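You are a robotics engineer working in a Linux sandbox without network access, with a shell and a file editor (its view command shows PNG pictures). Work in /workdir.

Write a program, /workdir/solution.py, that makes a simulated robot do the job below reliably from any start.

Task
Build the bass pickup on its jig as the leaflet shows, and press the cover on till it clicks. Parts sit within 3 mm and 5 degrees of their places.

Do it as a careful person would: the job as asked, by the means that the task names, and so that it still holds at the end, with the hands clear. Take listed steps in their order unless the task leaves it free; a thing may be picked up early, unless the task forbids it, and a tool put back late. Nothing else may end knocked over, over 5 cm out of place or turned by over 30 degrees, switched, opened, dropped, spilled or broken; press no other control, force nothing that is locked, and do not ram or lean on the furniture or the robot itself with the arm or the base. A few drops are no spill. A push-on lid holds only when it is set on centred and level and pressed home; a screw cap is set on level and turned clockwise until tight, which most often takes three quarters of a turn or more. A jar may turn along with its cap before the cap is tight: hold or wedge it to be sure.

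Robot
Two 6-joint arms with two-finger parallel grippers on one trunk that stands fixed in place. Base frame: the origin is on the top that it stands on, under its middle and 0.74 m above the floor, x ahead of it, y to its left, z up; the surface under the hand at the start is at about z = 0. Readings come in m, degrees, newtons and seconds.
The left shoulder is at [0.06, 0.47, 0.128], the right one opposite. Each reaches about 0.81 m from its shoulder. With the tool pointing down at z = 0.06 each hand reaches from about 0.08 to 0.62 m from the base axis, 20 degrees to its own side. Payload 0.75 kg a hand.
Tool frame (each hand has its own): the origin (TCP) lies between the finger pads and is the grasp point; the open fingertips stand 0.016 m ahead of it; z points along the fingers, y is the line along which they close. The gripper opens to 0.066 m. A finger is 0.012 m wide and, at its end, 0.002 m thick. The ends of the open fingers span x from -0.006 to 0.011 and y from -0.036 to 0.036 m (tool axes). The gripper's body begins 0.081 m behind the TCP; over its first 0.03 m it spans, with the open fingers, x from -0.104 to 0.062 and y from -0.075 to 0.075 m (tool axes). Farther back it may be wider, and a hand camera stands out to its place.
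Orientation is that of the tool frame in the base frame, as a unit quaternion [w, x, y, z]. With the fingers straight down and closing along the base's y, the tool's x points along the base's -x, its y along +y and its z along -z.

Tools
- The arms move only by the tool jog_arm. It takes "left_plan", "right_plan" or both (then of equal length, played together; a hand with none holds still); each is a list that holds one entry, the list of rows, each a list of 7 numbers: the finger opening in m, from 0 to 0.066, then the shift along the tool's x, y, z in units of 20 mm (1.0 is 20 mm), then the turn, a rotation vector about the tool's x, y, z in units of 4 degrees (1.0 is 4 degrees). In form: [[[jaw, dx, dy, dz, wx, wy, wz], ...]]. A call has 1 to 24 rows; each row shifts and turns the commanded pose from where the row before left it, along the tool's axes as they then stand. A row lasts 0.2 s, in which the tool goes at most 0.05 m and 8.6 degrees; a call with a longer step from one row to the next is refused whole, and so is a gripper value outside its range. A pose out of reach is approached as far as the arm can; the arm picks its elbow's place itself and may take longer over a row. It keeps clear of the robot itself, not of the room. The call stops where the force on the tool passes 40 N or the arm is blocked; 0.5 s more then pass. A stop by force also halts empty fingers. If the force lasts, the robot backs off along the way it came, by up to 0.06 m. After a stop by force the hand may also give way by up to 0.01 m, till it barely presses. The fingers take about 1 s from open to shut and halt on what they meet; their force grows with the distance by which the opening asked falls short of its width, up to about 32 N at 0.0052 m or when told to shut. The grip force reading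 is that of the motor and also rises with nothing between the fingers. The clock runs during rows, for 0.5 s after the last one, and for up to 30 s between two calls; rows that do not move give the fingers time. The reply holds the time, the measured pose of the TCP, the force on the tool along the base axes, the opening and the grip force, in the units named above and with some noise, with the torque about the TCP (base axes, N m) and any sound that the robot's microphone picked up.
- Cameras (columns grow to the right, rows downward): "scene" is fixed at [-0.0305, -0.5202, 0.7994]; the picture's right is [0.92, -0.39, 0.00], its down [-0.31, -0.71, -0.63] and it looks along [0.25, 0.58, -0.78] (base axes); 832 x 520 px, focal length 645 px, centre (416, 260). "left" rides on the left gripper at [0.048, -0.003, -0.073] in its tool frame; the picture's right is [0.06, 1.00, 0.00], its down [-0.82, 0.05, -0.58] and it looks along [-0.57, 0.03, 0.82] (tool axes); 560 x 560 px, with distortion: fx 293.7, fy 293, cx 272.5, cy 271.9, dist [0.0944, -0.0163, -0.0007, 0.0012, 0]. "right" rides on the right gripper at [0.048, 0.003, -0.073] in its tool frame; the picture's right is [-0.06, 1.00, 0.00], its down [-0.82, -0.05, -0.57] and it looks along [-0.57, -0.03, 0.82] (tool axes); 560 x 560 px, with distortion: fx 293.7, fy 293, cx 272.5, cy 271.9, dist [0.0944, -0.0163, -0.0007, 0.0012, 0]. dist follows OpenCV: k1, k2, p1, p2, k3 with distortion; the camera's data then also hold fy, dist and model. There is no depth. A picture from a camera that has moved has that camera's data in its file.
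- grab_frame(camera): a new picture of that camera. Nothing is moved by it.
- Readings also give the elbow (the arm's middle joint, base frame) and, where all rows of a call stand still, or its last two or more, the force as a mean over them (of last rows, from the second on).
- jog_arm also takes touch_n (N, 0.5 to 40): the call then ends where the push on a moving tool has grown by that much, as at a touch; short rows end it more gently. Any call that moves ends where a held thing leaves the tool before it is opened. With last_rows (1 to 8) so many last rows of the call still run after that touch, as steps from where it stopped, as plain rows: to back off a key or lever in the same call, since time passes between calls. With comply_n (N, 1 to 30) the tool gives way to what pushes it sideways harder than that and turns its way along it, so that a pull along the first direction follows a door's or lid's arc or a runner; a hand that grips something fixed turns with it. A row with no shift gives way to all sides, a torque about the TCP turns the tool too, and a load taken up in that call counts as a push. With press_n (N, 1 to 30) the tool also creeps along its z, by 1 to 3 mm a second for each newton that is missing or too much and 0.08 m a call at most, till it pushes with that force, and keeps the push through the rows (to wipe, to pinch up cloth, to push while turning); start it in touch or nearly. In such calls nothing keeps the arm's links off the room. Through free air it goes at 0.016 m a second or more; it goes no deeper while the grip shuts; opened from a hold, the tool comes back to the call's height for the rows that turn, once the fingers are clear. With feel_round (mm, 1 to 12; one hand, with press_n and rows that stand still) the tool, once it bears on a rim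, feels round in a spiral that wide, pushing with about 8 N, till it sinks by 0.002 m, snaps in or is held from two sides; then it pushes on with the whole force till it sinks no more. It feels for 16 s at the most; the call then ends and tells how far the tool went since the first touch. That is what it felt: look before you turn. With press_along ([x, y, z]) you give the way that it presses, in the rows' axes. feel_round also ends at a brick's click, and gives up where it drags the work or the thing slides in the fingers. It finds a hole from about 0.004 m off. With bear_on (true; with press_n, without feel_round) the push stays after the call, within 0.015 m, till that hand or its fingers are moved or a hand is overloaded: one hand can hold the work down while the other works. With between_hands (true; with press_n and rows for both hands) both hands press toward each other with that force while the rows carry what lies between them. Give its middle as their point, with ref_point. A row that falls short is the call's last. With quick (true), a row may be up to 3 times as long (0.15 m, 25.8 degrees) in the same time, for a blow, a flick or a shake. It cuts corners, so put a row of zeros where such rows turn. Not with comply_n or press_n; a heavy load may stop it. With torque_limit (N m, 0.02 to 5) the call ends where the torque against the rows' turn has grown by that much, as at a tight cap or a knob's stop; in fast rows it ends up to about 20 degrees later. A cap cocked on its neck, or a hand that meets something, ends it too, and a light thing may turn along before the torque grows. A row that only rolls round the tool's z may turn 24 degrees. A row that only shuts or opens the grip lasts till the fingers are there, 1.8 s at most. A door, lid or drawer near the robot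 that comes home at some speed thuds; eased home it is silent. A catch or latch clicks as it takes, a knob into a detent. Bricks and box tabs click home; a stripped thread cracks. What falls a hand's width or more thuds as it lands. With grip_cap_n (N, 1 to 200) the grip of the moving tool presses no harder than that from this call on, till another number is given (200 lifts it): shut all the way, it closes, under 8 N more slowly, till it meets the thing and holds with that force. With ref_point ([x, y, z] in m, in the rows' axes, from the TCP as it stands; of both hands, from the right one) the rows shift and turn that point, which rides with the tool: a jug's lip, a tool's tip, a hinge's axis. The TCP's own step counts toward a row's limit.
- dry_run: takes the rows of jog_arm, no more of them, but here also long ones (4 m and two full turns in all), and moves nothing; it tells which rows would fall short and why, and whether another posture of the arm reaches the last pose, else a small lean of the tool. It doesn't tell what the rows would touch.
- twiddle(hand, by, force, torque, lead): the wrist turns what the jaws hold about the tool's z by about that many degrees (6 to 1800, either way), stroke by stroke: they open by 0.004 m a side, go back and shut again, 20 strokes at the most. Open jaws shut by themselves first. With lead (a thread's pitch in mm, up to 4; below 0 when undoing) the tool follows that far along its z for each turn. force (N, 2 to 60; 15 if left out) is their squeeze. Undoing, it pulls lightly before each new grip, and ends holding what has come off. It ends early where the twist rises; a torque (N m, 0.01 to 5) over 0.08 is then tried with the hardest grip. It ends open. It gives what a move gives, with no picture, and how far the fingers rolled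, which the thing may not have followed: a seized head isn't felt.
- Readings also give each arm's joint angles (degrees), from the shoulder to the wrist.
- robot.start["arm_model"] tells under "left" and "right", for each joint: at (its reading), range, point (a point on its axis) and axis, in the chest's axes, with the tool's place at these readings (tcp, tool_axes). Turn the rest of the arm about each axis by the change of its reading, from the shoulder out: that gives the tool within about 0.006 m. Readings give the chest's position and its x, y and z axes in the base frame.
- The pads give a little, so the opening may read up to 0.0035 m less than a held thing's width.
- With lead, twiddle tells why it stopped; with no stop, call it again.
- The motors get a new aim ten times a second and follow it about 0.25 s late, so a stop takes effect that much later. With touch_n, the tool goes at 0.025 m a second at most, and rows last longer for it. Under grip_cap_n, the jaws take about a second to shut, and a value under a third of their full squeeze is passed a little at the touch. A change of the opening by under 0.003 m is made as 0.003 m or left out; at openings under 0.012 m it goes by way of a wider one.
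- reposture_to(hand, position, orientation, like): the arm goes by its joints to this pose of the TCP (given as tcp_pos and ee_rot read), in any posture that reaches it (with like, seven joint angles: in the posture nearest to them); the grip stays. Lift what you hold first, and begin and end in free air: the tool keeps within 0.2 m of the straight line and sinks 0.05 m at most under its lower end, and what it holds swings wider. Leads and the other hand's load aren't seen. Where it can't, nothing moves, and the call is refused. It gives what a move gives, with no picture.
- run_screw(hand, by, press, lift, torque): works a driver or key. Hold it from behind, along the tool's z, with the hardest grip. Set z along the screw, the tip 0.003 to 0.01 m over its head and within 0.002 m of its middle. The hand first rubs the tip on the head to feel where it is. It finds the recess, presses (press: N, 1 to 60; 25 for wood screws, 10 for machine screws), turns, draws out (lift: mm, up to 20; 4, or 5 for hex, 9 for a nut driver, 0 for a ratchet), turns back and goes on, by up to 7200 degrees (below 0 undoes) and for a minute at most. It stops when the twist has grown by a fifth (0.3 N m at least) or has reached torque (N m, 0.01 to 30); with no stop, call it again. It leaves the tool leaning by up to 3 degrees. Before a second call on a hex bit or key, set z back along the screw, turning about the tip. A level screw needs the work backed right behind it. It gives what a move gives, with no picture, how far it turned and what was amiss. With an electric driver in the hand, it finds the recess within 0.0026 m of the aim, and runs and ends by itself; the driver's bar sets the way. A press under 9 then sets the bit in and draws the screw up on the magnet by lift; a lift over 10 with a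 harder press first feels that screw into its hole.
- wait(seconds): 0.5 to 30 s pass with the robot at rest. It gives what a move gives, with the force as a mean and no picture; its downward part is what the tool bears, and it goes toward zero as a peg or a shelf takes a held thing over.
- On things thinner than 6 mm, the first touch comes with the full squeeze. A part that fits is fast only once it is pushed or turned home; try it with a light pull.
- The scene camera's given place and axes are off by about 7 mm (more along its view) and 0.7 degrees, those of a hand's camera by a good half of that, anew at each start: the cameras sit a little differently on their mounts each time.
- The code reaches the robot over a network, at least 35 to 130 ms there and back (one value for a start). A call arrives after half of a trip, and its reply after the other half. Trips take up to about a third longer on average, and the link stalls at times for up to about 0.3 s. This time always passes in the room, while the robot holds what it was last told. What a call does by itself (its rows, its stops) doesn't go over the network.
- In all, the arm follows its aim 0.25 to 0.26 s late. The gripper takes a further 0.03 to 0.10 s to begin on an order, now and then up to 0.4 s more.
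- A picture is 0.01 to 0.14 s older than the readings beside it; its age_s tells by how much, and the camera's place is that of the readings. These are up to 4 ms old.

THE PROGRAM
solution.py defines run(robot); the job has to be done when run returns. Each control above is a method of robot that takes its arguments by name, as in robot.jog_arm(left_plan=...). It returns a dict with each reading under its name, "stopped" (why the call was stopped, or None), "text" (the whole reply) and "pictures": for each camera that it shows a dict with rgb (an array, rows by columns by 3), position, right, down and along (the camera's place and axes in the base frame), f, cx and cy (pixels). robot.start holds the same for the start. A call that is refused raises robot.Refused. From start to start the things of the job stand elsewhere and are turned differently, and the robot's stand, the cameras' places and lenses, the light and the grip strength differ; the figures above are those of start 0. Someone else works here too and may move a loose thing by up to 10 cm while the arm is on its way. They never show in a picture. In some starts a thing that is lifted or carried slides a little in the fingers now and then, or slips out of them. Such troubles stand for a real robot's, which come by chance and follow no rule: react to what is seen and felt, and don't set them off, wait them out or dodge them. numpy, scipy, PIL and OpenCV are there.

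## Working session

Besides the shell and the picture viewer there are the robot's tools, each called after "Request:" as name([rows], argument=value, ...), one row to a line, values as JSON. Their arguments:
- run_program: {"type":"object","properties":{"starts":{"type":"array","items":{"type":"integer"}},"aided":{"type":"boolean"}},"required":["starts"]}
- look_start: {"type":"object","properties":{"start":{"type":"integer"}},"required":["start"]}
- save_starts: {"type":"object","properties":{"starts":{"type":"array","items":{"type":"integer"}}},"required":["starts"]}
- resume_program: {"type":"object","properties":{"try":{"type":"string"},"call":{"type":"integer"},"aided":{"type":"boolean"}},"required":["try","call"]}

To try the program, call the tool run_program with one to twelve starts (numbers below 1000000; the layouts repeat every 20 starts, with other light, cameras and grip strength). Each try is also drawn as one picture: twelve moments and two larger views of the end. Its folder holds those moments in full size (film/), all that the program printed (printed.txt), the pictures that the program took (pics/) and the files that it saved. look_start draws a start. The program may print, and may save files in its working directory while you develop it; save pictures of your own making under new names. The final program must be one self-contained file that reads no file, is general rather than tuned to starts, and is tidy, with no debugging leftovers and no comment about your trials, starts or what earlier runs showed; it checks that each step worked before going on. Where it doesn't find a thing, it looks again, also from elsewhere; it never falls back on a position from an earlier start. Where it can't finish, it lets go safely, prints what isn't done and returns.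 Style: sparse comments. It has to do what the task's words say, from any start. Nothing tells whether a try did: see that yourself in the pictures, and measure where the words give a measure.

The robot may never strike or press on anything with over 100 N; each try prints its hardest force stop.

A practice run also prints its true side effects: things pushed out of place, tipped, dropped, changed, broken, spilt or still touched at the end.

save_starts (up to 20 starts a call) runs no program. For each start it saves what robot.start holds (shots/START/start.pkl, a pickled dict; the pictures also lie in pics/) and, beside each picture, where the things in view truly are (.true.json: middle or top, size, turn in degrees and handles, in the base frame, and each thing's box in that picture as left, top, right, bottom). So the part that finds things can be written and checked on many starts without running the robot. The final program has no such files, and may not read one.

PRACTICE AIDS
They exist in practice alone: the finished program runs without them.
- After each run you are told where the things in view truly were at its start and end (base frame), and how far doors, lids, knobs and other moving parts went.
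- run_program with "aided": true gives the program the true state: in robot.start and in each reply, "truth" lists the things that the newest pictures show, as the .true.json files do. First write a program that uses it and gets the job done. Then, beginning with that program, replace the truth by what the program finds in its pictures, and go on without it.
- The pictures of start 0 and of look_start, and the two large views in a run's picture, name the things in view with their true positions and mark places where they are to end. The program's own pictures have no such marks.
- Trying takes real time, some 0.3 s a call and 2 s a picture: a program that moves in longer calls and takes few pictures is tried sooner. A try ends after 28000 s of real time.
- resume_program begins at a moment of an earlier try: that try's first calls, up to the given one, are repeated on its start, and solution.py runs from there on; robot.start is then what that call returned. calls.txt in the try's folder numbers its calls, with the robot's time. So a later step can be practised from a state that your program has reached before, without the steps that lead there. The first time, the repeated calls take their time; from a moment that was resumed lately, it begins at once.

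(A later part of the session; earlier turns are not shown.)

```bash
cd /workdir/dev && ./lg 38_142 s 170 | tail -90
```

```text
  45.8 STOCK [('baseplate', [-45, 205, 24], '', 0.77), ('magnet', [30, 205, 24], '', 0.76), ('coil', [122, -27, 19], '', 0.94), ('coil', [110, 203, 20], '', 0.91), ('cove
  45.8 PLAN 0 baseplate [-44.74 205.01  24.18] left 0.12 to [ 0.  0. 31.] hold [ -0.   0. -90.]
  88.0 PLAN 1 magnet [ 30.29 205.5   23.54] left 0.19 to [ 0.   0.  32.9] hold [ -0.   0. -90.]
 126.2 PLAN 2 coil [110.44 203.19  19.64] left 0.06 to [-11.53   0.    37.65] hold [ -0.   0. -90.]
 159.8 PLAN 3 coil [121.72 -27.12  19.16] right 1.45 to [11.53  0.   37.65] hold [ -0.   0. -90.]
 196.1 PLAN 4 pole [  21.23 -145.95   23.08] right 0.29 to [ 11.53 -28.5   32.9 ] hold [ 0.  0. 30.]
 236.6 PLAN 5 pole [  2.34 -96.45  23.05] right 0.25 to [11.53 -9.5  32.9 ] hold [ 0.  0. 45.]
 253.2 INJECT [14.25 13.95 59.43]
 257.0 TROUBLE injected slip
 270.7 STOCK [('cover', [104, -201, 23], '', 0.89), ('pole', [-124, 125, 10], '', 0.7), ('pole', [-140, -148, 10], '', 0.69), ('pole', [-64, -89, 23], '', 0.68), ('pole',
 337.6 STOCK [('cover', [103, -201, 23], '', 0.88), ('pole', [-124, 125, 10], '', 0.72), ('pole', [-140, -147, 10], '', 0.66), ('pole', [-64, -88, 23], '', 0.76), ('pole'
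 337.6 PLAN 5 pole [-123.82  124.63    9.96] left 0.87 to [11.53 -9.5  32.9 ] hold [  -9.42    5.44 -119.71]
 397.2 PLAN 6 pole [-63.73 -88.04  23.19] right 0.53 to [11.53  9.5  32.9 ] hold [ 0.  0. 75.]
 418.7 INJECT [-27.02   4.77  71.77]
 422.5 TROUBLE injected slip
 435.8 STOCK [('cover', [103, -201, 23], '', 0.88), ('pole', [-140, -147, 10], '', 0.66), ('pole', [25, -268, 23], '', 0.68), ('pole', [-86, -123, 23], '', 0.7), ('pole',
 435.8 PLAN 6 pole [ -85.77 -123.02   22.71] right 0.30 to [11.53  9.5  32.9 ] hold [ 0.  0. 45.]
 484.6   before release False [-2.32 -2.57 25.64 -4.17  2.57  0.09] [25.68 25.59]
 519.3   before release False [ 7.55 -3.24 16.72 -0.01 -0.11 -2.07] [16.72 16.72]
 550.2   before release False [-0.53  0.1  25.45  1.4  -0.19  0.23] [25.44 25.47]
 579.7   before release False [ 0.04  3.47 24.89  7.68 -3.53 -0.12] [24.8  24.98]
 608.6 PLAN 7 pole [  24.51 -267.92   22.87] right 0.30 to [11.53 28.5  32.9 ] hold [ 0.  0. 15.]
 652.1 PLAN 8 pole [ 88.73 400.35  10.01] left 0.53 to [-11.53 -28.5   32.9 ] hold [ -0.   0. -15.]
 660.2 TROUBLE the pole is not where it should be
 672.5 STOCK [('cover', [103, -201, 23], '', 0.88), ('pole', [-140, -147, 10], '', 0.66), ('pole', [95, -291, 5], 'lying', 0.68), ('pole', [-111, -4, 5], 'lying', 0.65)]
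 736.3 STOCK [('cover', [103, -201, 23], '', 0.88), ('pole', [-139, -147, 10], '', 0.79), ('pole', [96, -291, 4], 'lying', 0.73), ('pole', [-109, -4, 5], 'lying', 0.64)]
 736.3 PLAN 8 pole [-139.21 -147.25   10.04] right 1.59 to [-11.53 -28.5   32.9 ] hold [ 18.82  10.87 118.84]
 772.9 INJECT [25.47 51.76 69.2 ]
 776.7 TROUBLE injected slip
 797.5 STOCK [('cover', [103, -201, 23], '', 0.88), ('pole', [96, -291, 4], 'lying', 0.73), ('pole', [-109, -4, 5], 'lying', 0.64), ('pole', [15, -1, 54], 'lying', 0.64)]
 797.5 PLAN 8 pole [15.29 -1.17 54.31] right 6.18 to [74.22 41.35 33.33] hold [-87.95 -87.95  54.96]
 816.1 TROUBLE the pole is not where it should be
 835.1 STOCK [('cover', [103, -201, 23], '', 0.88), ('pole', [96, -291, 4], 'lying', 0.73), ('pole', [-109, -4, 5], 'lying', 0.64)]
 898.5 STOCK [('cover', [103, -202, 23], '', 0.88), ('pole', [96, -291, 4], 'lying', 0.73), ('pole', [-109, -4, 5], 'lying', 0.59)]
 898.5 PLAN 8 pole [  95.58 -290.7     4.17] right 5.54 to [  55.78 -241.35   13.57] hold [-44.43 -44.43  81.82]
 963.9 PLAN 8 pole [  56.84 -240.33   23.01] right 0.29 to [-11.53 -28.5   32.9 ] hold [ 0.  0. 15.]
1008.5 PLAN 9 pole [-108.83   -4.31    5.15] left 3.21 to [-70.   148.66  17.75] hold [-82.32  82.32 -59.81]
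1054.7 PLAN 9 pole [-62.92 140.91  17.68] left 4.83 to [-43.71 102.24  14.09] hold [-55.85  55.85 -76.87]
1095.4 PLAN 9 pole [-42.07 102.9   23.03] left 0.23 to [-11.53  -9.5   32.9 ] hold [ -0.   0. -75.]
1112.4 INJECT [31.49 36.8  64.26]
1116.4 TROUBLE injected slip
1130.4 STOCK [('cover', [103, -202, 23], '', 0.88), ('pole', [33, 61, 36], 'lying', 0.59)]
1199.1 STOCK [('cover', [104, -201, 23], '', 0.89), ('pole', [33, 60, 36], 'lying', 0.6), ('pole', [87, 403, 10], '', 0.56)]
1199.1 PLAN 9 pole [ 87.21 402.6    9.99] left 0.54 to [-11.53  -9.5   32.9 ] hold [ 0.  0. -0.]
1225.9 TROUBLE the pole is not where it should be
1237.8 STOCK [('cover', [104, -201, 23], '', 0.89), ('pole', [33, 60, 36], 'lying', 0.6)]
1304.1 STOCK [('cover', [103, -202, 23], '', 0.82), ('pole', [33, 61, 36], 'lying', 0.54), ('pole', [32, 20, 36], 'lying', 0.59)]
1304.1 PLAN 9 pole [32.98 60.73 36.14] left 5.10 to [74.22 38.65 33.33] hold [-87.95 -87.95  54.96]
1373.8 PLAN 9 pole [79.22 43.11 23.05] left 0.26 to [-11.53  -9.5   32.9 ] hold [ -0.   0. -75.]
1440.4   hooked [ 0.14 -0.85  2.87 -0.38  0.03  0.09] [4.64 0.71 0.  ]
1447.2 PLAN 10 pole [40.34 20.94 35.67] right 4.13 to [75.   50.   17.75] hold [-75.86  75.86 -64.79]
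1483.9 TROUBLE the pole can't be set down as it is held
1506.0 PLAN 10 pole [ 76.64 -18.61  18.22] left 6.13 to [115.   -18.44  13.57] hold [-49.78  49.78 -79.66]
1559.7 PLAN 10 pole [115.62 -19.1   23.07] right 0.53 to [-11.53   9.5   32.9 ] hold [ 0.  0. 60.]
1623.2 TROUBLE the pole is not where it should be
1633.8 STOCK [('cover', [103, -202, 23], '', 0.82)]
1697.2 STOCK [('cover', [103, -201, 23], '', 0.9)]
1776.2 STOCK [('cover', [103, -201, 23], '', 0.88)]
1776.2 TROUBLE no pole is to be found
1856.7 STOCK [('cover', [103, -202, 23], '', 0.82)]
1856.7 TROUBLE no pole is to be found
1938.7 STOCK [('cover', [103, -201, 23], '', 0.88), ('pole', [88, 401, 10], '', 0.56)]
1938.7 PLAN 11 pole [ 88.16 401.39   9.99] left 0.55 to [-11.53  28.5   32.9 ] hold [ -0.   0. -30.]
1963.4 TROUBLE the pole is not where it should be
1975.7 STOCK [('cover', [103, -201, 23], '', 0.88)]
2040.9 STOCK [('cover', [103, -201, 23], '', 0.89), ('pole', [87, 402, 10], '', 0.54)]
2040.9 PLAN 11 pole [ 87.47 402.19  10.  ] left 0.59 to [-11.53  28.5   32.9 ] hold [ 0.  0. 15.]
2065.3 TROUBLE the pole is not where it should be
2078.2 STOCK [('cover', [103, -201, 23], '', 0.89)]
2142.4 STOCK [('cover', [103, -201, 23], '', 0.89)]
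2222.9 STOCK [('cover', [103, -201, 23], '', 0.89)]
2222.9 TROUBLE no pole is to be found
2302.2 STOCK [('cover', [104, -201, 23], '', 0.9), ('pole', [88, 402, 10], '', 0.51)]
2302.2 PLAN 11 pole [ 87.53 402.31   9.99] left 0.61 to [-11.53  28.5   32.9 ] hold [ -0.   0. -45.]
2327.3 TROUBLE the pole is not where it should be
2339.5 STOCK [('cover', [104, -201, 23], '', 0.9)]
2405.3 STOCK [('cover', [103, -201, 23], '', 0.93)]
2482.6 STOCK [('cover', [103, -201, 23], '', 0.9), ('pole', [-12, -135, 31], '', 0.53)]
2482.6 PLAN 11 pole [ -12.28 -135.28   30.64] right 0.53 to [-11.53  28.5   32.9 ] hold [ 0.  0. 60.]
2505.7 TROUBLE the pole is not where it should be
2518.0 STOCK [('cover', [103, -201, 23], '', 0.9), ('pole', [-50, -208, 31], '', 0.69), ('pole', [-50, -241, 31], '', 0.62)]
2518.0 PLAN 11 pole [ -49.64 -208.23   30.57] right 0.25 to [-11.53  28.5   32.9 ] hold [ 0.  0. 45.]
2526.3 TROUBLE the pole is not where it should be
2530.3 REAL 2809 {'reposture_to': 1, 'jog_arm': 1710, 'grab_frame': 479} cpu 583
```

```bash
cd /workdir/dev && cat s_find.py
```

```text
from s_plan import *
# ---- finding things


def stripe_places(view):
    """Places where the middle of the jig's red stripe may be, the likeliest first."""
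    r, g, b = np.moveaxis(view.img, 2, 0)
    red = ((r - g > 0.3 * r) & (np.abs(g - b) < 0.2 * r) & (r > 50) & (view.free > 0)).astype(np.uint8)
    count, labels = cv2.connectedComponents(cv2.morphologyEx(red, cv2.MORPH_CLOSE, np.ones((7, 7), np.uint8)))
    places = []
    for k in range(1, count):
        uv = np.argwhere(labels == k)[:, ::-1]
        P = view.on_plane(uv, JIG_TOP)[:, :2].astype(np.float32)
        middle, sides, _ = cv2.minAreaRect(P)
        if len(uv) > 80 and min(sides) < 25 and 35 < np.ptp(P[:, 1]) < 200:
            hidden = max(140 - max(sides), 0) / 2
            places += [(-len(uv), middle[0], middle[1] + d) for d in ((-hidden, hidden) if hidden > 8 else (0,))]
    return [np.array(place[1:]) for place in sorted(places)[:5]]


def find_leaflet(views):
    guess = LEAFLET_PLACE
    fits = [fit(views, LEAFLET, guess, spread([15, 50, 0.5], [0.3, 1, 4]), 25, [(BOARD, pose())], nudge(guess, np.r_[0, y, 0, 0, 0, 0]))
            for y in (-80, -50, -20, 10, 40)]
    best = max(fits, key=lambda found: found.score)
    return best.T if best.score > 0.5 else nudge(guess, np.r_[-15, 0, 0, 0, 0, 0])


def unmasked(view, boxes, margin=1):
    """Where the picture is free of these boxes, each a pose with its low and high corner."""
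    hidden = np.zeros_like(view.free)
    for T, low, high in boxes:
        grid = np.stack(np.meshgrid(*np.linspace(low, high, 5).T), -1).reshape(-1, 3)
        C = apply(inv(view.T) @ T, grid)
        uv = np.clip(view.pixels(C[C[:, 2] > 10]), -5000, 5000).astype(np.int32)
        if len(uv) > 2:
            cv2.fillConvexPoly(hidden, cv2.convexHull(uv), 255)
    return view.free & ~cv2.dilate(hidden, np.ones((2 * margin + 1,) * 2, np.uint8))


class Chart:
    """The direction of edges at a given height, seen from above and averaged over views."""

    SYMMETRY = 2

    def __init__(self, views, masks, low, high, z, step):
        self.low, self.step = np.array(low, float), step
        X, Y = np.meshgrid(*(np.arange(a, b, step) for a, b in zip(low, high)), indexing="ij")
        self.P = np.dstack([X, Y, np.full_like(X, z, float)])
        self.field, self.weight = np.zeros(X.shape + (2,), np.float32), np.zeros(X.shape, np.float32)
        for view, mask in zip(views, masks):
            ray = (view.T[:3, 3] - self.P).astype(np.float32)
            far = np.linalg.norm(ray, axis=2)
            C = -ray @ view.T[:3, :3].astype(np.float32)
            uv = view.pixels(C).astype(np.float32)
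            seen = (view.sample(mask, uv) > 250) & (C[..., 2] > 10)
            weight = cv2.erode(seen.astype(np.float32), np.ones((3, 3))) * (ray[..., 2] / far) ** 4 / np.maximum(far / 220, 1) ** 2
            shrink = step * view.f / (view.T[2, 3] - z)
            img = view.sample(cv2.GaussianBlur(view.img, (0, 0), 0.4 * shrink), uv)
            self.field += self.edges(img) * weight[..., None]
            self.weight += weight
        self.field /= self.weight[..., None] + 0.08

    def edges(self, img):
        gx, gy = (cv2.Sobel(img, -1, *d, scale=1 / 8) for d in ((0, 1), (1, 0)))
        xx, yy, xy = ((a * b).sum(2) for a, b in ((gx, gx), (gy, gy), (gx, gy)))
        return np.dstack([xx - yy, 2 * xy]) / (xx + yy + (1.5 + 0.02 * img.mean(2)) ** 2)[..., None]

    def scores(self, outline, yaw):
        """How well the edges (rows of x, y, their direction and weight) match at each place."""
        xy = outline[:, :2] @ rot("z", yaw)[:2, :2].T / self.step
        n = int(np.abs(xy).max()) + 2
        normal = self.SYMMETRY * (outline[:, 2] + np.radians(yaw - 90))
        total = 0
        for k, wave in enumerate((np.cos, np.sin)):
            kernel = np.zeros((2 * n + 1, 2 * n + 1), np.float32)
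            np.add.at(kernel, tuple(np.round(xy + n).astype(int).T), wave(normal) * outline[:, 3])
            total = total + cv2.filter2D(self.field[..., k], -1, kernel, borderType=cv2.BORDER_CONSTANT)
        return total / outline[outline[:, 3] > 0, 3].sum()

    def peaks(self, outline, yaws, allowed, least, apart):
        stack = np.array([self.scores(outline, yaw) for yaw in yaws])
        best = stack.max(0) * allowed
        top = (best > least) & (best >= cv2.dilate(best, np.ones((int(apart / self.step) | 1,) * 2)))
        return [(float(best[i, j]), self.P[i, j], yaws[stack[:, i, j].argmax()]) for i, j in np.argwhere(top)]


class ShadeChart(Chart):
    """A chart on which only dark things on a lighter ground match."""

    SYMMETRY = 1

    def edges(self, img):
        grey = img.max(2)
        slope = np.dstack([cv2.Sobel(grey, -1, *d, scale=1 / 8) for d in ((0, 1), (1, 0))])
        return slope / (np.linalg.norm(slope, axis=2) + 1.5 + 0.03 * grey)[..., None]


def outline_of(shape, above):
    D = shape.data[shape.data[:, 2] > above]
    return np.c_[D[:, :2], np.arctan2(D[:, 4], D[:, 3]), np.ones(len(D))]


def box_outline(hx, hy):
    """A long box, whose sides must not go on beyond its ends."""
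    s = Shape(1.0)
    s.rect((0, 0, 0), hx, hy)
    beyond = [(x, i * (hy + d), np.sign(x) * np.pi / 2, -1) for x in (-hx, hx) for i in (-1, 1) for d in np.arange(3, 3 + hy / 2)]
    return np.vstack([outline_of(s, -1), beyond])


# Ways to lie: kind, turn, height of the middle and of the outline, the outline, the chart's step, the yaws, the least match
LIES = [("cover", np.eye(3), 9.6, 19.2, outline_of(COVER, 19), 2.0, np.arange(0, 180, 5), 0.25),
        ("baseplate", np.eye(3), 3.45, 6.6, outline_of(PLATE, 1), 2.0, np.arange(0, 180, 4), 0.25),
        ("coil", np.eye(3), 6.15, 12.3, outline_of(COIL, 12), 1.5, np.arange(0, 180, 4), 0.25),
        ("coil", rot("y", 90), 10.9, 21.8, box_outline(6.1, 39), 1.5, np.arange(0, 180, 4), 0.3),
        ("pole", np.eye(3), 10.0, 19.6, outline_of(POLE, 19), 0.8, [0], 0.36),
        ("pole", rot("x", 90), 4.75, 7.5, box_outline(3.2, 10), 1.0, np.arange(0, 180, 12), 0.54)]
COUNTS = {"baseplate": 1, "magnet": 1, "coil": 2, "pole": 8, "cover": 1}
# The least share of a shape's edges that must be found in a picture
LEAST, SURE = {COIL: 0.62, COVER: 0.58, LYING_POLE: 0.4}, 0.565
LEVELS = (0.0, BOARD_TOP, 20.55, JIG_TOP)
MARKS = [(pose((-37.4, 0, JIG_TOP)), (-5, -71, 0), (5, 71, 1))]
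MARKS += [(T, (*-(half + r), -8), (*(half + r), 0)) for T, half, r in FITTINGS]
JIG_SIDES = [(pose(), (x, -75, BOARD_TOP), (x, 75, JIG_TOP)) for x in (-45, 45)]
JIG_SIDES += [(pose(), (-45, y, BOARD_TOP), (45, y, JIG_TOP)) for y in (-75, 75)]


def blockers(parts, but=None):
    return [(BOARD, pose())] + [(part.shape, part.T) for part in parts if part is not but]


def best_views(views, point):
    def appeal(view):
        ray = view.T[:3, 3] - point
        return view.clear(view.project(point)) * ray[2] ** 2 / np.linalg.norm(ray) ** 3

    return [view for view in sorted(views, key=appeal)[-3:] if appeal(view) > 0.25 * max(map(appeal, views))]


def measure(views, part, others, reach=6.0, doubt=4.0):
    """Fits a part's pose: resting level where it is thought to be, or else tipped."""
    def attempt(prior, start=None):
        return fit(views, part.shape, part.T, prior, reach, others, start)

    views = best_views(views, part.centre)
    level = np.abs(part.T[2, :3]).max() > 0.999 or part.kind == "magnet"
    best = attempt(spread([doubt, doubt, 0.25], [0.25, 0.25, 2 * doubt]) if level else spread([doubt, doubt, 1.5], [2, 2, 2 * doubt]))
    if part.kind not in ("pole", "magnet") and best.score < 0.8:
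        for tip in ((0, 0), (12, 0), (-12, 0), (0, 12), (0, -12)):
            R = turn(np.radians([*tip, 0]))
            found = attempt(spread(6, 9), pose(part.centre + R @ (part.T[:3, 3] - part.centre), R @ part.T[:3, :3]))
            best = found if found.score > best.score + (0.1 if level else 0.02) else best
    for view in views:  #DBG
        note_item(view, part.shape, best.T)  #DBG
    return best


def dark_bar(views, part):
    """From 0 to 1, how much the magnet's place looks like an even dark grey bar on a lighter ground."""
    (F, (hx, _, hz)), marks = part.stance(), []
    top = [(x * hx, y, 2 * hz) for x in (-0.45, 0.45) for y in np.linspace(-31, 31, 10)]
    sides = [[(x, y, hz) for y in np.linspace(-28, 28, 7)] for x in (-11, 11)] + [[(x, y, hz) for x in (-2, 0, 2)] for y in (-41, 41)]
    for view in views:
        spots = [view.project(apply(F, P)) for P in [top] + sides]
        if view.clear(spots[0]).mean() > 0.5 and sum(view.clear(uv).any() for uv in spots) > 3:
            inner, *outer = [view.sample(view.img, uv[view.clear(uv)][None])[0] for uv in spots if view.clear(uv).any()]
            low, high = np.percentile(inner.max(1), (5, 95)) + 1
            contrast = np.mean(sorted(np.median(side.max(1)) for side in outer)[1:]) / high
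            plain = high < 1.4 * low and np.ptp(np.median(inner, 0)) < 0.25 * high and 0.4 < low / np.median(view.img[view.free > 0]) < 1
            marks.append(plain * np.clip((contrast - 1) / 0.28, 0, 1))
    return np.median(marks) if marks else 0.0


def colour_fits(views, part):
    """Whether the part's top is lighter than a hole, as dark as the magnet, or as red as a coil's winding."""
    F, half = part.stance()
    P = apply(F, [(0, y, 2 * half[2]) for y in np.linspace(-0.7, 0.7, 9) * half[1]])
    colours = [np.median(view.sample(view.img, view.project(P)[None])[0], 0) / np.median(view.img[view.free > 0]) for view in views]
    if not colours:
        return False
    r, g, b = np.median(colours, 0)
    part.colour = np.array([r, g, b])  #DBG
    if part.kind == "pole":
        return np.max(colours, 0)[2] > 0.62
    return max(r, g, b) < 0.95 if part.kind == "magnet" else part.kind != "coil" or part.upright or r > 1.45 * g


def overlap(a, b):
    F, half = b.stance()
    return (np.abs(apply(inv(F), a.centre) - UP * half[2]) < half + [3, 3, 4]).all()


def buried(part):
    """Whether the part would reach into the board, the jig or the rack."""
    F, half = part.stance()
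    foot = apply(F, 0.6 * half * list(itertools.product((-1, 1), (-1, 1), (0,))))
    in_rack = part.shape is POLE and np.linalg.norm(RACK_HOLES - part.centre[:2], axis=1).min() < 3
    return not in_rack and (ground(foot) > foot[:, 2] + 4).any()


def detect(views, known, scenery, low, high, levels):
    """Parts that the views show besides the known ones."""
    found, surfaces = [], SURFACES + [block(0, 0, 22.5, 42, COIL_TOP)] * (COIL_TOP in levels)
    for kind, R, middle, top, outline, step, yaws, match in LIES:
        if kind != "pole" and sum(part.score > 0.7 for part in known + found if part.kind == kind) >= COUNTS[kind]:
            continue
        doubtful = [part for part in found if part.kind == kind and part.score < 0.65]
        masks = [unmasked(view, scenery + MARKS + [part.box for part in known + found if part not in doubtful]) for view in views]
        peaks = []
        for level in levels:
            T, half, _ = next(surface for surface in surfaces if surface[0][2, 3] == level)
            corners = np.maximum(low, T[:2, 3] - half - 50), np.minimum(high, T[:2, 3] + half + 50)
            if (corners[1] - corners[0]).min() < 20 or level == COIL_TOP and kind != "pole":
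                continue
            # A pole on or beside the coils is seen against them
            astray = kind == "pole" and level >= JIG_TOP and COIL_TOP in levels
            chart = Chart(views, [view.free for view in views] if astray else masks, *corners, level + top, step)
            allowed = (ground(chart.P, surfaces if astray else SURFACES) == level).astype(np.uint8)
            for hole in RACK_HOLES if level == BOARD_TOP and kind == "pole" else ():
                cv2.circle(allowed, np.round((hole - chart.low) / step).astype(int)[::-1].tolist(), 2, 1, -1)
            allowed = cv2.dilate(allowed, np.ones((5, 5), np.uint8))
            peaks += [(*peak, level) for peak in chart.peaks(outline, yaws, allowed, match, 9 if kind == "pole" else 25)]
        for _, at, yaw, level in sorted(peaks, key=lambda peak: -peak[0])[:24 if kind == "pole" else 6]:
            part = Part(kind, pose(np.r_[at[:2], level + middle], rot("z", yaw) @ R) @ pose(-UP * Part.SIZES[kind][2]))
            sure = [other for other in known + found if other not in doubtful]
            if any(overlap(part, other) for other in sure):
                continue
            fitted = measure(views, part, blockers(sure))
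            part.T, part.score = fitted.T, fitted.score
            part.match = _  #DBG
            rivals = [other for other in known + found if overlap(part, other) or other in doubtful and overlap(other, part)]
            beaten = all(other in doubtful and other.score < part.score for other in rivals)
            least = max(LEAST.get(part.shape, 0.5), SURE if level >= JIG_TOP else 0.5)
            shown = part.score > least and (kind == "pole" or fitted.count >= 40)
            if shown and beaten and not buried(part) and colour_fits(best_views(views, part.centre), part):
                found = [other for other in found if other not in rivals] + [part]
    return found


def find_magnet(views, known, scenery, low, high):
    """The magnet, if it shows. It may have come to lie on other things, aslant, or on its edge."""
    def attempt(middle, length, roll):
        x = unit(cross(length, UP))
        axes = np.c_[x, length, cross(x, length)]
        part, near = Part("magnet", pose(middle, axes @ rot("y", roll)) @ pose(-2.4 * UP)), best_views(views, middle)
        found = fit(near, part.shape, part.T, turned(spread([6, 6, 4], [6, 2, 6]), axes), 8, blockers([]))
        part.T = found.T
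        left, keel, right = (apply(part.stance()[0], [(x, y, 0) for y in range(-32, 33, 8)]) for x in (-9, 0, 9))
        clear = keel[:, 2] - ground(keel)
        # The shaded side of a step looks much like it
        if found.count > 60 and -3 < clear.min() < 14 and (ground(left) == ground(right)).mean() > 0.4:
            part.score = found.score * (0.4 + 0.6 * dark_bar(near, part)) * (1 if part.upright else 0.8)
        if np.abs(clear).max() < 4 and np.ptp(keel[:, 2]) < 6:
            part.T = pose(part.centre - UP * clear.mean(), rot("z", np.degrees(np.arctan2(-found.T[0, 1], found.T[1, 1]))) @ rot("y", roll)) @ pose(-2.4 * UP)
        return part

    def best_of(parts, count):
        parts = sorted(parts, key=lambda part: -part.score)
        return [part for k, part in enumerate(parts)
                if all(np.linalg.norm(part.centre - other.centre) > 4 or part.upright != other.upright for other in parts[:k])][:count]

    masks = [unmasked(view, scenery + JIG_SIDES + [part.box for part in known if part.kind in ("coil", "cover")]) for view in views]
    peaks, rng = [], np.random.default_rng(0)
    for level in (0, BOARD_TOP, REST_TOP, JIG_TOP, JIG_TOP + LEDGE):
        chart = ShadeChart(views, masks, low, high, level + 4.75, 1.5)
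        under = ground(chart.P)
        peaks += chart.peaks(box_outline(5, 34), np.arange(0, 180, 4), (under <= level) & (under >= min(level, BOARD_TOP)), 0.15, 12)
    peaks = sorted(peaks, key=lambda peak: -peak[0])[:60]
    pool = [attempt(at - 1.5 * UP, rot("z", yaw) @ rot("x", tip)[:, 1], roll) for _, at, yaw in peaks for tip in (0, -16, 16) for roll in (0, 90)]
    for count in (32, 20, 12, 8, 4, 3):
        pool = best_of(pool, count)
        if DB.get("tell"): print([(np.round(p.centre).astype(int).tolist(), p.upright, round(float(p.score), 2)) for p in pool[:4]])  #DBG
        pool += [attempt(apply(part.T, rng.normal(2.4 * UP, [4, 6, 4])), unit(rng.normal(part.T[:3, 1], 0.12)), 90 * (not part.upright))
                 for part in pool for _ in range(8)]
    return [part for part in best_of(pool, 1) if part.score > 0.53]
```

```bash
cd /workdir/dev && cat t17.py | head -40; python3 t17.py 38_142 12 -2 54 1620 1720 40 3
```

```text
from rv import *
# crops round a board point: RUN x y z t0 t1 [half px] [zoom]
d=loaddb(sys.argv[1]); P=np.array(list(map(float,sys.argv[2:5]))); lo,hi=map(float,sys.argv[5:7]); h=int(sys.argv[7]) if sys.argv[7:] else 70; S=float(sys.argv[8]) if sys.argv[8:] else 2
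ims=[];lab=[]
for i,n in enumerate(d['views']):
    if lo<=n['t']<=hi and n['T'] is not None:
        v=view(d,i); c=v.project(P)
        if not (0<c[0]<560 and 0<c[1]<560): continue
        im=cv2.copyMakeBorder(draw(v,[],1),h,h,h,h,0); x,y=int(c[0]),int(c[1])
        ims.append(cv2.resize(im[y:y+2*h,x:x+2*h],None,fx=S,fy=S,interpolation=cv2.INTER_CUBIC)); lab.append(i)
sheet(ims[:18],'a.png',min(6,len(ims)),labels=lab[:18])
```

View /workdir/dev/a.png

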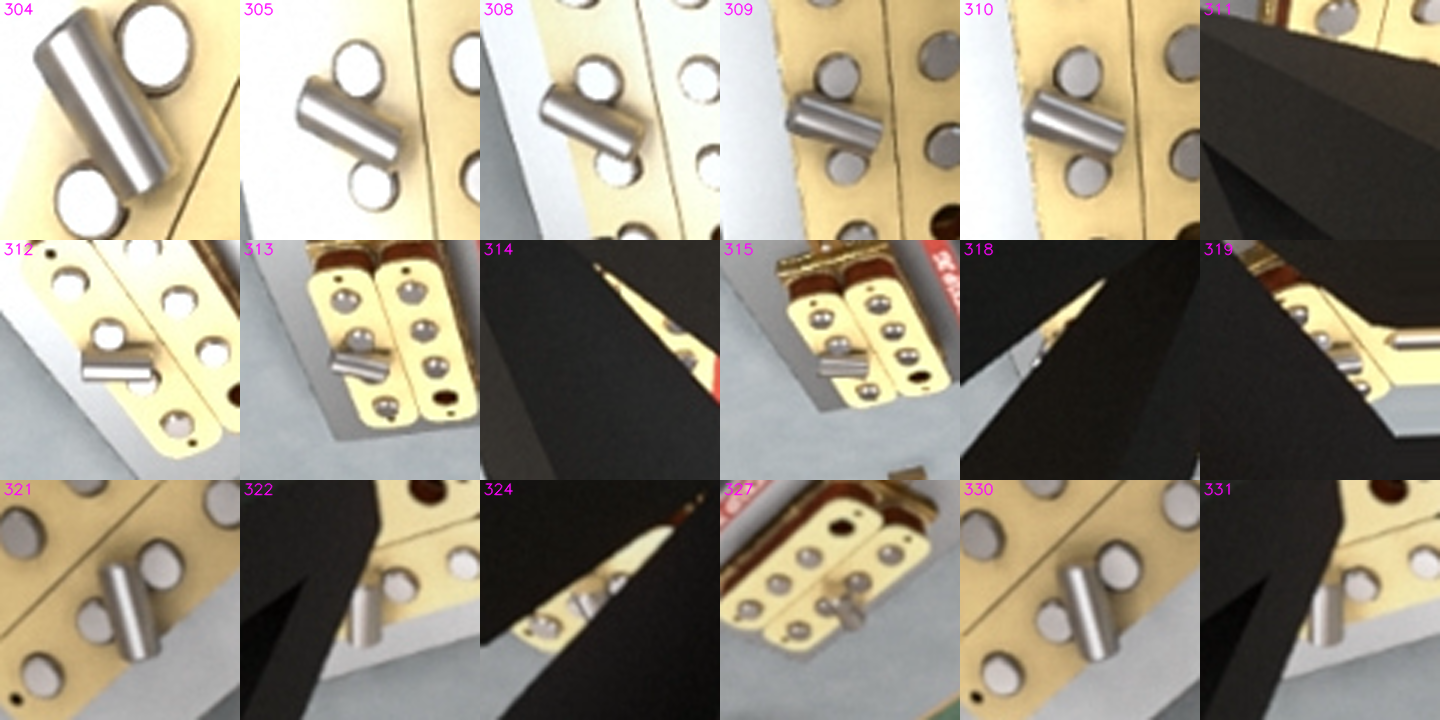

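```bash
cd /workdir/dev && cat t31.py; cat t28.py; ./lg 38_142 795 836 | cut -c1-200 | head -40; cat rv.py | head -50
```

```text
from t28 import *
for s,k,d,c,K,tr in cases():
    V=[view(d,i) for i in c['views']]; at=c['at']; t=time.time()
    sc=[(LEAFLET_PLACE,*LEAFLET.boxes[0])]+[(pose(np.r_[c['trunk'],0])@T,*b) for T,*b in SCENERY]
    F=detect(V,K,sc,at[:2]-140,at[:2]+140,LEVELS+(COIL_TOP,))
    hit=lambda p,t:np.linalg.norm(p.centre-t[0])<4.5 and (t[2]>45)!=p.upright
    print(s,k,'%.0fs'%(time.time()-t),'found',[round(float(p.score),2) for p in F if any(hit(p,t) for t in tr)],'MISSED',[(np.round(t[0]).tolist(),t[2]) for t in tr if not any(hit(p,t) for p in F)],'FALSE',[(p.kind,np.round(p.centre).tolist(),bool(p.upright),round(float(p.score),2),round(p.match,2)) for p in F if not any(hit(p,t) for t in tr)])
"""stray poles on the assembly"""
from rv import *
from s_find import *
from s_job import SCENERY, SEATS
import time
JIG={'140':(251,5),'141':(251,5),'142':(251,5),'143':(251,5),'157':(201,-45),'158':(251,5)}
def cases():
    for s,j in JIG.items():
        d=loaddb('37_'+s)
        for k,c in enumerate(d['cases']):
            K=[]
            for kind,T,score in c['parts']:
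                p=Part(kind,T); p.score=score; K.append(p)
            tr=[(np.array(t['centre'])*1000-[*j,0],t['yaw'],t['tilt']) for t in c['truth'] if t['name']=='pole piece']
            tr=[t for t in tr if not any(p.kind=='pole' and np.linalg.norm(p.centre-t[0])<4 for p in K) and abs(t[0][0])<130 and abs(t[0][1])<130]
            yield s,k,d,c,K,tr
    d=loaddb('36_155'); K=[Part(s.kind,s.T) for s in SEATS[:6]]
    for p in K: p.score=0.9
    yield '155',0,d,dict(views=list(range(68,73)),trunk=np.array([-201,45]),at=np.array([11,10,0])),K,[(np.array([14,18,54.]),0,90)]
if __name__=='__main__':
    ims=[];lab=[]
    for s,k,d,c,K,tr in cases():
        print(s,k,[(np.round(t[0]).tolist(),t[1],t[2]) for t in tr])
        if k==len(d.get('cases',[0]))-1:
            for i in c['views'][:5]:
                v=view(d,i); cc=v.project(np.array([0,0,45.])); h=125
                if not (60<cc[0]<500 and 60<cc[1]<330) or sum(l.startswith(s) for l in lab)>2: continue
                im=cv2.copyMakeBorder(draw(v,[],1),h,h,h,h,0); x,y=int(cc[0]),int(cc[1])
                ims.append(cv2.resize(im[y:y+2*h,x:x+2*h],None,fx=1.3,fy=1.3,interpolation=cv2.INTER_CUBIC)); lab.append('%s %d'%(s,i))
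    sheet(ims[:18],'a.png',6,labels=lab[:18])
 797.5   inspect pole 0.71 132 [-0.12  0.19 -0.99 -1.41 -0.53  0.  ] [0.71 0.79 0.78 0.35 0.34 0.31 0.32]
 797.5   inspect pole 0.74 132 [ 0.06 -0.02 -0.71 -0.23  0.23 -0.  ] [0.74 0.73 0.72 0.71 0.16 0.18 0.16]
 797.5   inspect pole 0.65 132 [ 0.05 -0.02 -0.61 -0.12  0.33 -0.  ] [0.65 0.64 0.63 0.61 0.32 0.19 0.19]
 797.5   inspect pole 0.70 132 [-0.07  0.04 -1.14 -0.39 -0.35  0.  ] [0.7  0.69 0.68 0.66 0.3  0.21 0.22]
 797.5 STOCK [('cover', [103, -201, 23], '', 0.88), ('pole', [96, -291, 4], 'lying', 0.73), ('pole', [-109, -4, 5], 'lying', 0.64), ('pole', [15, -1, 
 797.5 PLAN 8 pole [15.29 -1.17 54.31] right 6.18 to [74.22 41.35 33.33] hold [-87.95 -87.95  54.96]
 813.1   see pole 0.68 44 [-1.61 -2.62 -0.06 -0.01 -0.02 -0.04]
 816.1   see pole 0.64 44 [-0.49 -0.52  0.03  0.01  0.01 -2.79]
 816.1 TROUBLE the pole is not where it should be
 835.1   inspect pole 0.65 120 [ 0.05 -0.25 -1.3   1.21  0.3  -0.01] [0.65 0.67 0.66 0.64 0.33 0.21 0.37]
 835.1   inspect pole 0.66 132 [ 0.02 -0.22 -0.63  0.98  0.17 -0.  ] [0.66 0.64 0.64 0.62 0.57 0.38 0.18]
 835.1   inspect pole 0.65 132 [ 0.04 -0.16 -0.74  0.99  0.32  0.  ] [0.65 0.65 0.64 0.63 0.49 0.2  0.14]
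 835.1 STOCK [('cover', [103, -201, 23], '', 0.88), ('pole', [96, -291, 4], 'lying', 0.73), ('pole', [-109, -4, 5], 'lying', 0.64)]
"""view loader for db.pkl"""
from s_arm import *
import s_shapes as SH, glob, sys
from sheet import sheet
from vis import draw, rectify
def rundir(n):
    n=str(n).split('_'); return sorted(glob.glob('/workdir/runs/%03d_start%s'%(int(n[0]),n[1] if n[1:] else '*')))[0]
def loaddb(n): return pickle.load(open(rundir(n)+'/db.pkl','rb'))
def view(d,i):
    n=d['views'][i]; v=View(dict(rgb=cv2.imdecode(n['jpg'],1),f=n['f'],cx=n['c'][0],cy=n['c'][1],right=[1,0,0],down=[0,1,0],along=[0,0,1],position=[0,0,0]))
    if n['T'] is not None: v.T=n['T']; v.free=cv2.imdecode(n['free'],0)
    v.n=n; v.name='v%d'%i; v.mount=n['mount']; return v
def show(d,ids,cols=3,S=1,crop=None,over=True,out='/workdir/dev/a.png'):
    ims=[]
    for i in ids:
        v=view(d,i); im=draw(v,[(getattr(SH,k),T) for k,T in v.n['items']] if over else [],S)
        if crop: im=im[int(crop[2]*S):int(crop[3]*S),int(crop[0]*S):int(crop[1]*S)]
        ims.append(im)
    sheet(ims,out,cols,labels=list(ids))
if __name__=='__main__':
    a=sys.argv; o=dict(x.split('=') for x in a[2:] if '=' in x)
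    show(loaddb(a[1]),[int(x) for x in a[2:] if '=' not in x],int(o.get('c',3)),float(o.get('s',1)),eval(o.get('crop','None')),int(o.get('o',1)))
```

```bash
cd /workdir/dev && cat s_plan.py
```

```text
from s_arm import *
# ---- parts and the room round them

DOWN = np.diag([-1.0, 1.0, -1.0])


class Part:
    """A part of the pickup at pose T in the board frame."""

    SHAPES = {"baseplate": [PLATE], "magnet": [MAGNET, WHOLE_MAGNET], "coil": [COIL, WHOLE_COIL], "pole": [POLE, LYING_POLE], "cover": [COVER]}
    SIZES = {"baseplate": (22.5, 43.4, 3.45), "magnet": (5.5, 34.1, 2.4), "coil": (10.9, 42.0, 6.15),
             "pole": (4.75, 4.75, 10.0), "cover": (25.5, 46.5, 9.6)}

    def __init__(self, kind, T):
        self.kind, self.T, self.score, self.staged, self.pressed = kind, T, 0.0, False, False
        self.half = np.array(self.SIZES[kind])

    @property
    def centre(self):
        return apply(self.T, UP * self.half[2])

    @property
    def upright(self):
        return abs(self.T[2, 2]) > 0.7

    @property
    def shape(self):
        return self.SHAPES[self.kind][0 if self.upright else -1]

    @property
    def box(self):
        return self.T, self.half * [-1, -1.3 if self.kind == "baseplate" else -1, 0], self.half * [1, 1.3 if self.kind == "baseplate" else 1, 2]

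    @property
    def lie(self):
        """Its attitude when it rests level on the face that is now lowest."""
        return self.stance()[0][:3, :3].T @ self.T[:3, :3]

    @property
    def flipped(self):
        return self.T @ pose(UP * 2 * self.half[2], rot("y", 180))

    def stance(self):
        """A frame under the part's middle with z up and y along its length, and its half sizes there."""
        up = int(np.abs(self.T[2, :3]).argmax())
        across, along = sorted({0, 1, 2} - {up}, key=lambda k: self.half[k])
        y, z = self.T[:3, along], self.T[:3, up] * np.sign(self.T[2, up])
        return pose(self.centre - z * self.half[up], np.c_[cross(y, z), y, z]), self.half[[across, along, up]]

    def lay(self, T):
        """Takes a new pose; parts with two like faces are counted the right way up."""
        self.T = T
        if self.kind == "pole" and not self.upright:
            y = unit(T[:3, 2] * [-1, -1, 0])
            self.T = pose(self.centre, np.c_[cross(y, UP), y, UP]) @ pose((0, 10, 0), rot("x", 90))
        elif T[2, 2] < -0.7 and self.kind in ("pole", "coil", "magnet"):
            self.T = self.flipped

    def blocks(self):
        """Upright blocks (pose of the top's middle, half sizes, rounding) that hold the part."""
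        F, half = self.stance()
        if self.kind == "baseplate":
            boxes = PLATE.boxes + [(np.array([x, y, 0]) - 1.2, np.array([x + 1.2, y + 1.2, PIN_TOP])) for x in ROWS for y in (-38, 38)]
            return [(F @ pose(np.r_[(a + b)[:2] / 2, b[2]]), (b - a)[:2] / 2, 0.0) for a, b in boxes]
        rounding = {"pole": 4.75, "coil": 7.0, "cover": 4.0}.get(self.kind, 0.0) * self.upright
        return [(F @ pose(UP * 2 * half[2]), half[:2] - rounding, rounding)]


def block(x, y, hx, hy, top, rounding=0.0):
    return pose((x, y, top)), np.array([hx, hy]) - rounding, rounding


SURFACES = [block(0, 0, 2000, 2000, 0), block(25.35, 0, 115, 280, BOARD_TOP), block(0, 0, 45, 75, JIG_TOP),
            block(-24.8, -189.25, 38.1, 71.3, 20.55, 5)]
FITTINGS = [block(0, y, 1.9, 1.9, JIG_TOP + 7.5, 1.9) for y in (-51.1, 51.1)]
FITTINGS += [block(x, y + d, hx, 3.5, z) for (x, y, z), hx, span in zip(RESTS.values(), (20, 10), (26, 20)) for d in (-span, span)]
ROBOT = [(0, 0, 52, 100), (-35, 0, 50, 400)] + [(x, y, r, top) for y in (-470, 470) for x, r, top in ((70, 100, 18), (55, 60, 190))]


def ground(xy, surfaces=SURFACES):
    """Height of the mat, board, jig or rack under these points."""
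    x, y = xy[..., 0], xy[..., 1]
    return np.max([T[2, 3] * (abs(x - T[0, 3]) < half[0] + r) * (abs(y - T[1, 3]) < half[1] + r) for T, half, r in surfaces], 0)


def finger_points():
    rows = []
    for h in (0, 2.5, 5, 8, 12, 16, 21, 27, 34, 43, 56):
        for x in np.linspace(-1.2 - 0.363 * h, 8.8 + 0.2 * h, 3 + int(h / 14)):
            rows += [(x, y, 16 - h) for y in np.linspace(0.1 * h, 2 + 0.44 * h, 2 + int(h / 22))]
    return np.array(rows)


def body_points():
    corners = np.array([(62, 0), (62, 45), (35, 75), (-45, 75), (-104, 40), (-104, 0)], float)
    rim = np.vstack([np.linspace(a, b, 4)[:-1] for a, b in zip(corners, corners[1:])] + [corners[-1:]])
    rim = np.vstack([rim, rim * [1, -1]])
    layers = ((1.0, -81), (0.6, -81), (1.0, -125), (0.55, -200))
    return np.vstack([np.c_[rim * scale, np.full(len(rim), z)] for scale, z in layers] + [[(62, y, -62) for y in (-22, 0, 22)]])


FINGER_POINTS, BODY_POINTS = finger_points(), body_points()


class Room:
    """What a hand has to keep clear of."""

    def __init__(self, parts, leaflet, trunk):
        blocks = SURFACES + FITTINGS + [b for part in parts for b in part.blocks()]
        self.top = max(T[2, 3] + np.abs(T[2, :2]) @ (half + r) for T, half, r in blocks)
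        blocks += [block(trunk[0] + x, trunk[1] + y, r, r, top, r) for x, y, r, top in ROBOT]
        self.back = np.array([inv(b[0]) for b in blocks])
        self.half, self.rounding = np.array([b[1] for b in blocks]), np.array([b[2] for b in blocks])
        self.leaflet = inv(leaflet)

    def beside(self, P, headroom):
        """Least distance sideways from the points to anything that they don't pass over."""
        local = P @ self.back[:, :3, :3].transpose(0, 2, 1) + self.back[:, None, :3, 3]
        b, p = np.nonzero(local[..., 2] < headroom)
        out = np.abs(local[b, p, :2]) - self.half[b]
        near = np.linalg.norm(np.maximum(out, 0), axis=1) + np.minimum(out.max(1, initial=-99), 0) - self.rounding[b]
        face = apply(self.leaflet, P)
        before = -face[(np.abs(face[:, 1]) < 225) & (face[:, 2] < 310), 0]
        return min(near.min(initial=99), before.min(initial=99))

    def clearance(self, T, opening):
        """Room round the hand at pose T; its body needs more than its fingers."""
        F = FINGER_POINTS + [0, opening / 2, 0]
        F, body = np.vstack([F, F * [1, -1, 1]]), apply(T, BODY_POINTS)
        fingers = self.beside(apply(T, F), 0.4 + 0.06 * (16 - F[:, 2]))
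        return min(fingers, self.beside(body, 6.0) - 3)


def strain(arm, T):
    """How near a pose is to the arm's limits: 0 is easy, over 15 leaves no margin, infinity is out of reach."""
    q = arm.joints_for(T)
    if q is None:
        return np.inf
    read = arm.chain.forward(q)
    stretch = np.linalg.norm(apply(read, arm.chain.wrist) - arm.chain.shoulder)
    spare = np.r_[np.degrees(np.minimum(q - arm.chain.range[:, 0], arm.chain.range[:, 1] - q)) / 3 - 1.6,
                  np.degrees(WAIST_LIMIT - q[0]) * 2 - 2, (594 - stretch) / 6, (stretch - 170) / 20, arm.off_foot(read) / 5 - 1,
                  np.degrees(q[4]) / 8 - 1.5, 8 - np.degrees(abs(q[3])) / 12]
    return np.inf if spare.min() < -1.3 else float((np.maximum(1 - spare / 3, 0) ** 2).sum() + 15 * (spare.min() < 0))


def hand_at(tip, heading, pitch=0.0, roll=0.0):
    """Tool pose with the fingertips at a point and the camera looking toward the heading."""
    R = rot("z", heading) @ DOWN @ rot("y", pitch) @ rot("x", roll)
    return pose(np.asarray(tip, float) - R @ TIP, R)


def outward(arm, point):
    """The heading from the arm's shoulder to a point."""
    d = np.asarray(point)[:2] - (arm.chain.shoulder + arm.cal.x[:3])[:2]
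    return np.degrees(np.arctan2(d[1], d[0]))


def viewpoint(arm, room, point, distance, twist=0.0):
    """A pose whose picture shows the point clear of the fingers, and its cost."""
    best = (np.inf, None)
    choices = sorted((abs(turned) / 40 + np.hypot(pitch, roll) / 10, turned, pitch, roll) for turned in (0, -40, 40, -80, 80)
                     for pitch in (0, -12, 12, -24, 24) for roll in (0, -8, 8, -16, 16, -26, 26, -36, 36))
    for cost, turned, pitch, roll in choices:
        if cost >= best[0]:
            break
        T = hand_at(point, outward(arm, point) + twist + turned, pitch, roll) @ pose((0, 0, -distance))
        cost += strain(arm, T)
        if cost < best[0] and room.clearance(T, 66) > 12:
            best = (cost, T)
    return best


# ---- choosing a grasp

# How far below a part's top the fingertips go, the best first
DEPTHS = {"baseplate": (5.2, 3.8, 2.8), "magnet": (3.6, 2.8), "coil": (6.0, 3.2), "cover": (9.0, 6.0)}
# How high over its seat a part first meets what guides it, and how high it may be let go
ENTRY = {"baseplate": (7.5, 4.2), "magnet": (4.8, 1.6), "coil": (6.4, 4.3), "pole": (17.1, 10.0), "cover": (17.5, 9.0)}
HOVER = 42.0


def grasps(part):
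    """Ways to hold a part, the plainest first: cost, tool pose, and what tells the grasp apart in the hand."""
    F, (hx, _, hz) = part.stance()
    standing = part.kind == "pole" and part.upright
    if standing:
        choices = range(0, 360, 15), (0, -9, 9, -18, 18, -27, 27, -36, 36, -45), (0,), (0,), (9.0, 6.0)
    elif part.kind == "pole":
        choices = (90, 270), (0, -9, 9, -18, 18, -26, 26, -33, -38, -44, 36), (0, -7, 7, -14, 14), (0, -4, 4, -7, 7), (8.0, 6.7)
    else:
        choices = (90, 270), (0, -7, 7, -14, 14, -21, 21, -28, 28), (0, -4, 4, -8, 8, -12, 12, -17, 17), (0, -11, 11), DEPTHS[part.kind]
    table = np.array(list(itertools.product(*choices)), float)
    heading, pitch, roll, shift, depth = table.T
    R = F[:3, :3] @ Rotation.from_euler("ZYX", np.c_[heading, 180 + pitch, roll], degrees=True).as_matrix()
    height = 2 * hz - depth - hx * np.sin(np.radians(abs(roll))) + 2.5 * np.sin(np.radians(abs(pitch)))
    at = apply(F, np.c_[0 * shift, shift, height]) - R @ TIP
    cost = 0.3 * (depth.max() - depth) + abs(roll) / 4 + abs(shift) / 12 + abs(pitch) / 25 + np.maximum(pitch, 0) / 20
    cost += (np.degrees(np.arccos(np.minimum(-R[:, 2, 2], 1))) / 25) ** 2
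    return ((cost[k], pose(at[k], R[k]), tuple(table[k, int(standing):])) for k in np.argsort(cost, kind="stable"))


def likenesses(part, T):
    """The poses in which a part looks as it does at T."""
    middle = pose(UP * part.half[2])
    turns = [rot("z", a) for a in range(0, 360, 15 if part.kind == "pole" and abs(T[2, 2]) > 0.7 else 180)]
    if part.kind == "pole":
        turns = [R @ rot("x", a) for R in turns for a in (0, 180)]
    return [T @ middle @ pose(R=R) @ inv(middle) for R in turns]


def twisted(arm, T):
    return (angle(unit(-T[:3, 0] * [1, 1, 0]), rot("z", outward(arm, T[:3, 3]))[:, 0]) / 110) ** 2


def awkward(arm, T):
    """Cost of working at a tool pose and of hovering over it."""
    cost = strain(arm, T)
    return cost if cost == np.inf else max(cost, strain(arm, raised(T, HOVER)))


def erecting(arms, room, middle):
    """Cost of gripping a lying pole with the hand leaning so far along it that it can be stood up."""
    heading = np.degrees(np.arctan2(middle[1, 2], middle[0, 2]))
    tools = [hand_at(middle[:3, 3] - UP, heading + back, pitch) for back in (0, 180) for pitch in (-38, 33)]
    return min([awkward(arm, T) + twisted(arm, T) for T in tools if room.clearance(T, 22) > 4 for arm in arms], default=np.inf)


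def landing(arm, room, part, hold, goals, limit=np.inf):
    """The best goal for a held part: cost, its pose, and the height at which the fingers stop."""
    best, opening = (limit, None, None), 2 * part.stance()[1][0] + 7
    tools = [(cost, goal, highest, goal @ inv(hold)) for cost, goal, highest in goals]
    tools = [(cost + twisted(arm, T), goal, highest, T) for cost, goal, highest, T in tools if T[2, 2] < -0.5]
    for cost, goal, highest, T in sorted(tools, key=lambda option: option[0]):
        if cost > best[0] - 0.3:
            break
        if room.clearance(raised(T, highest), opening) < 1.2 or (cost := cost + awkward(arm, T)) > best[0] - 0.3:
            continue
        for stop in np.linspace(0, highest, 9):
            spare = room.clearance(raised(T, stop), opening)
            if spare >= 1.2:
                best = min(best, (cost + max(0, 3 - spare) / 3 + 0.3 * stop / highest, goal, stop), key=lambda option: option[0])
                break
    return best


def seating(arm, room, part, goals):
    """What it costs an arm to set a part on one of the goals, if it can grip it as it likes."""
    best, tried = 20.0, set()
    for base, T, key in grasps(part):
        if base < best - 0.3 and key not in tried:
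            tried.add(key)
            best = min(best, base + landing(arm, room, part, inv(T) @ part.T, goals, best - base)[0])
    return best


class Plan:
    def __init__(self, cost, arm=None, hold=None, opening=None, goal=None):
        self.cost, self.arm, self.hold, self.opening, self.goal = cost, arm, hold, opening, goal


def plan_move(arms, room, part, goals, shunned=(), limit=14.0):
    """The best way to take a part to one of the goals, each a cost, a pose and a height to let go from."""
    best, landings, width = Plan(limit), {}, 2 * part.stance()[1][0]
    for base, T, key in grasps(part):
        if base >= best.cost - 0.3:
            break
        gaps = None
        for arm in arms:
            failures = sum(side == arm.side and np.linalg.norm(gap(T, S) * [1, 1, 1, 60, 60, 60]) < 14 for side, S in shunned)
            cost = base + 0.3 * arm.parked + failures ** 2
            cost += twisted(arm, T) + landings.get((arm.side, key), (0,))[0]
            if cost >= best.cost or cost + (here := awkward(arm, T)) >= best.cost:
                continue
            if gaps is None:
                gaps = [(min(room.clearance(T, width + 2 * g), g - 1), g) for g in (6.0, 3.5)]
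            spare, g = max(gaps)
            if spare < 0.8:
                break
            hold = inv(T) @ part.T
            if (arm.side, key) not in landings:
                landings[arm.side, key] = landing(arm, room, part, hold, goals, best.cost - base)
                cost += landings[arm.side, key][0]
            cost += here + max(0, 4 - spare) / 1.5
            if cost < best.cost and landings[arm.side, key][1] is not None:
                best = Plan(cost, arm, hold, min(width + 2 * g, 66), landings[arm.side, key][1])
    return best if best.arm else None
```

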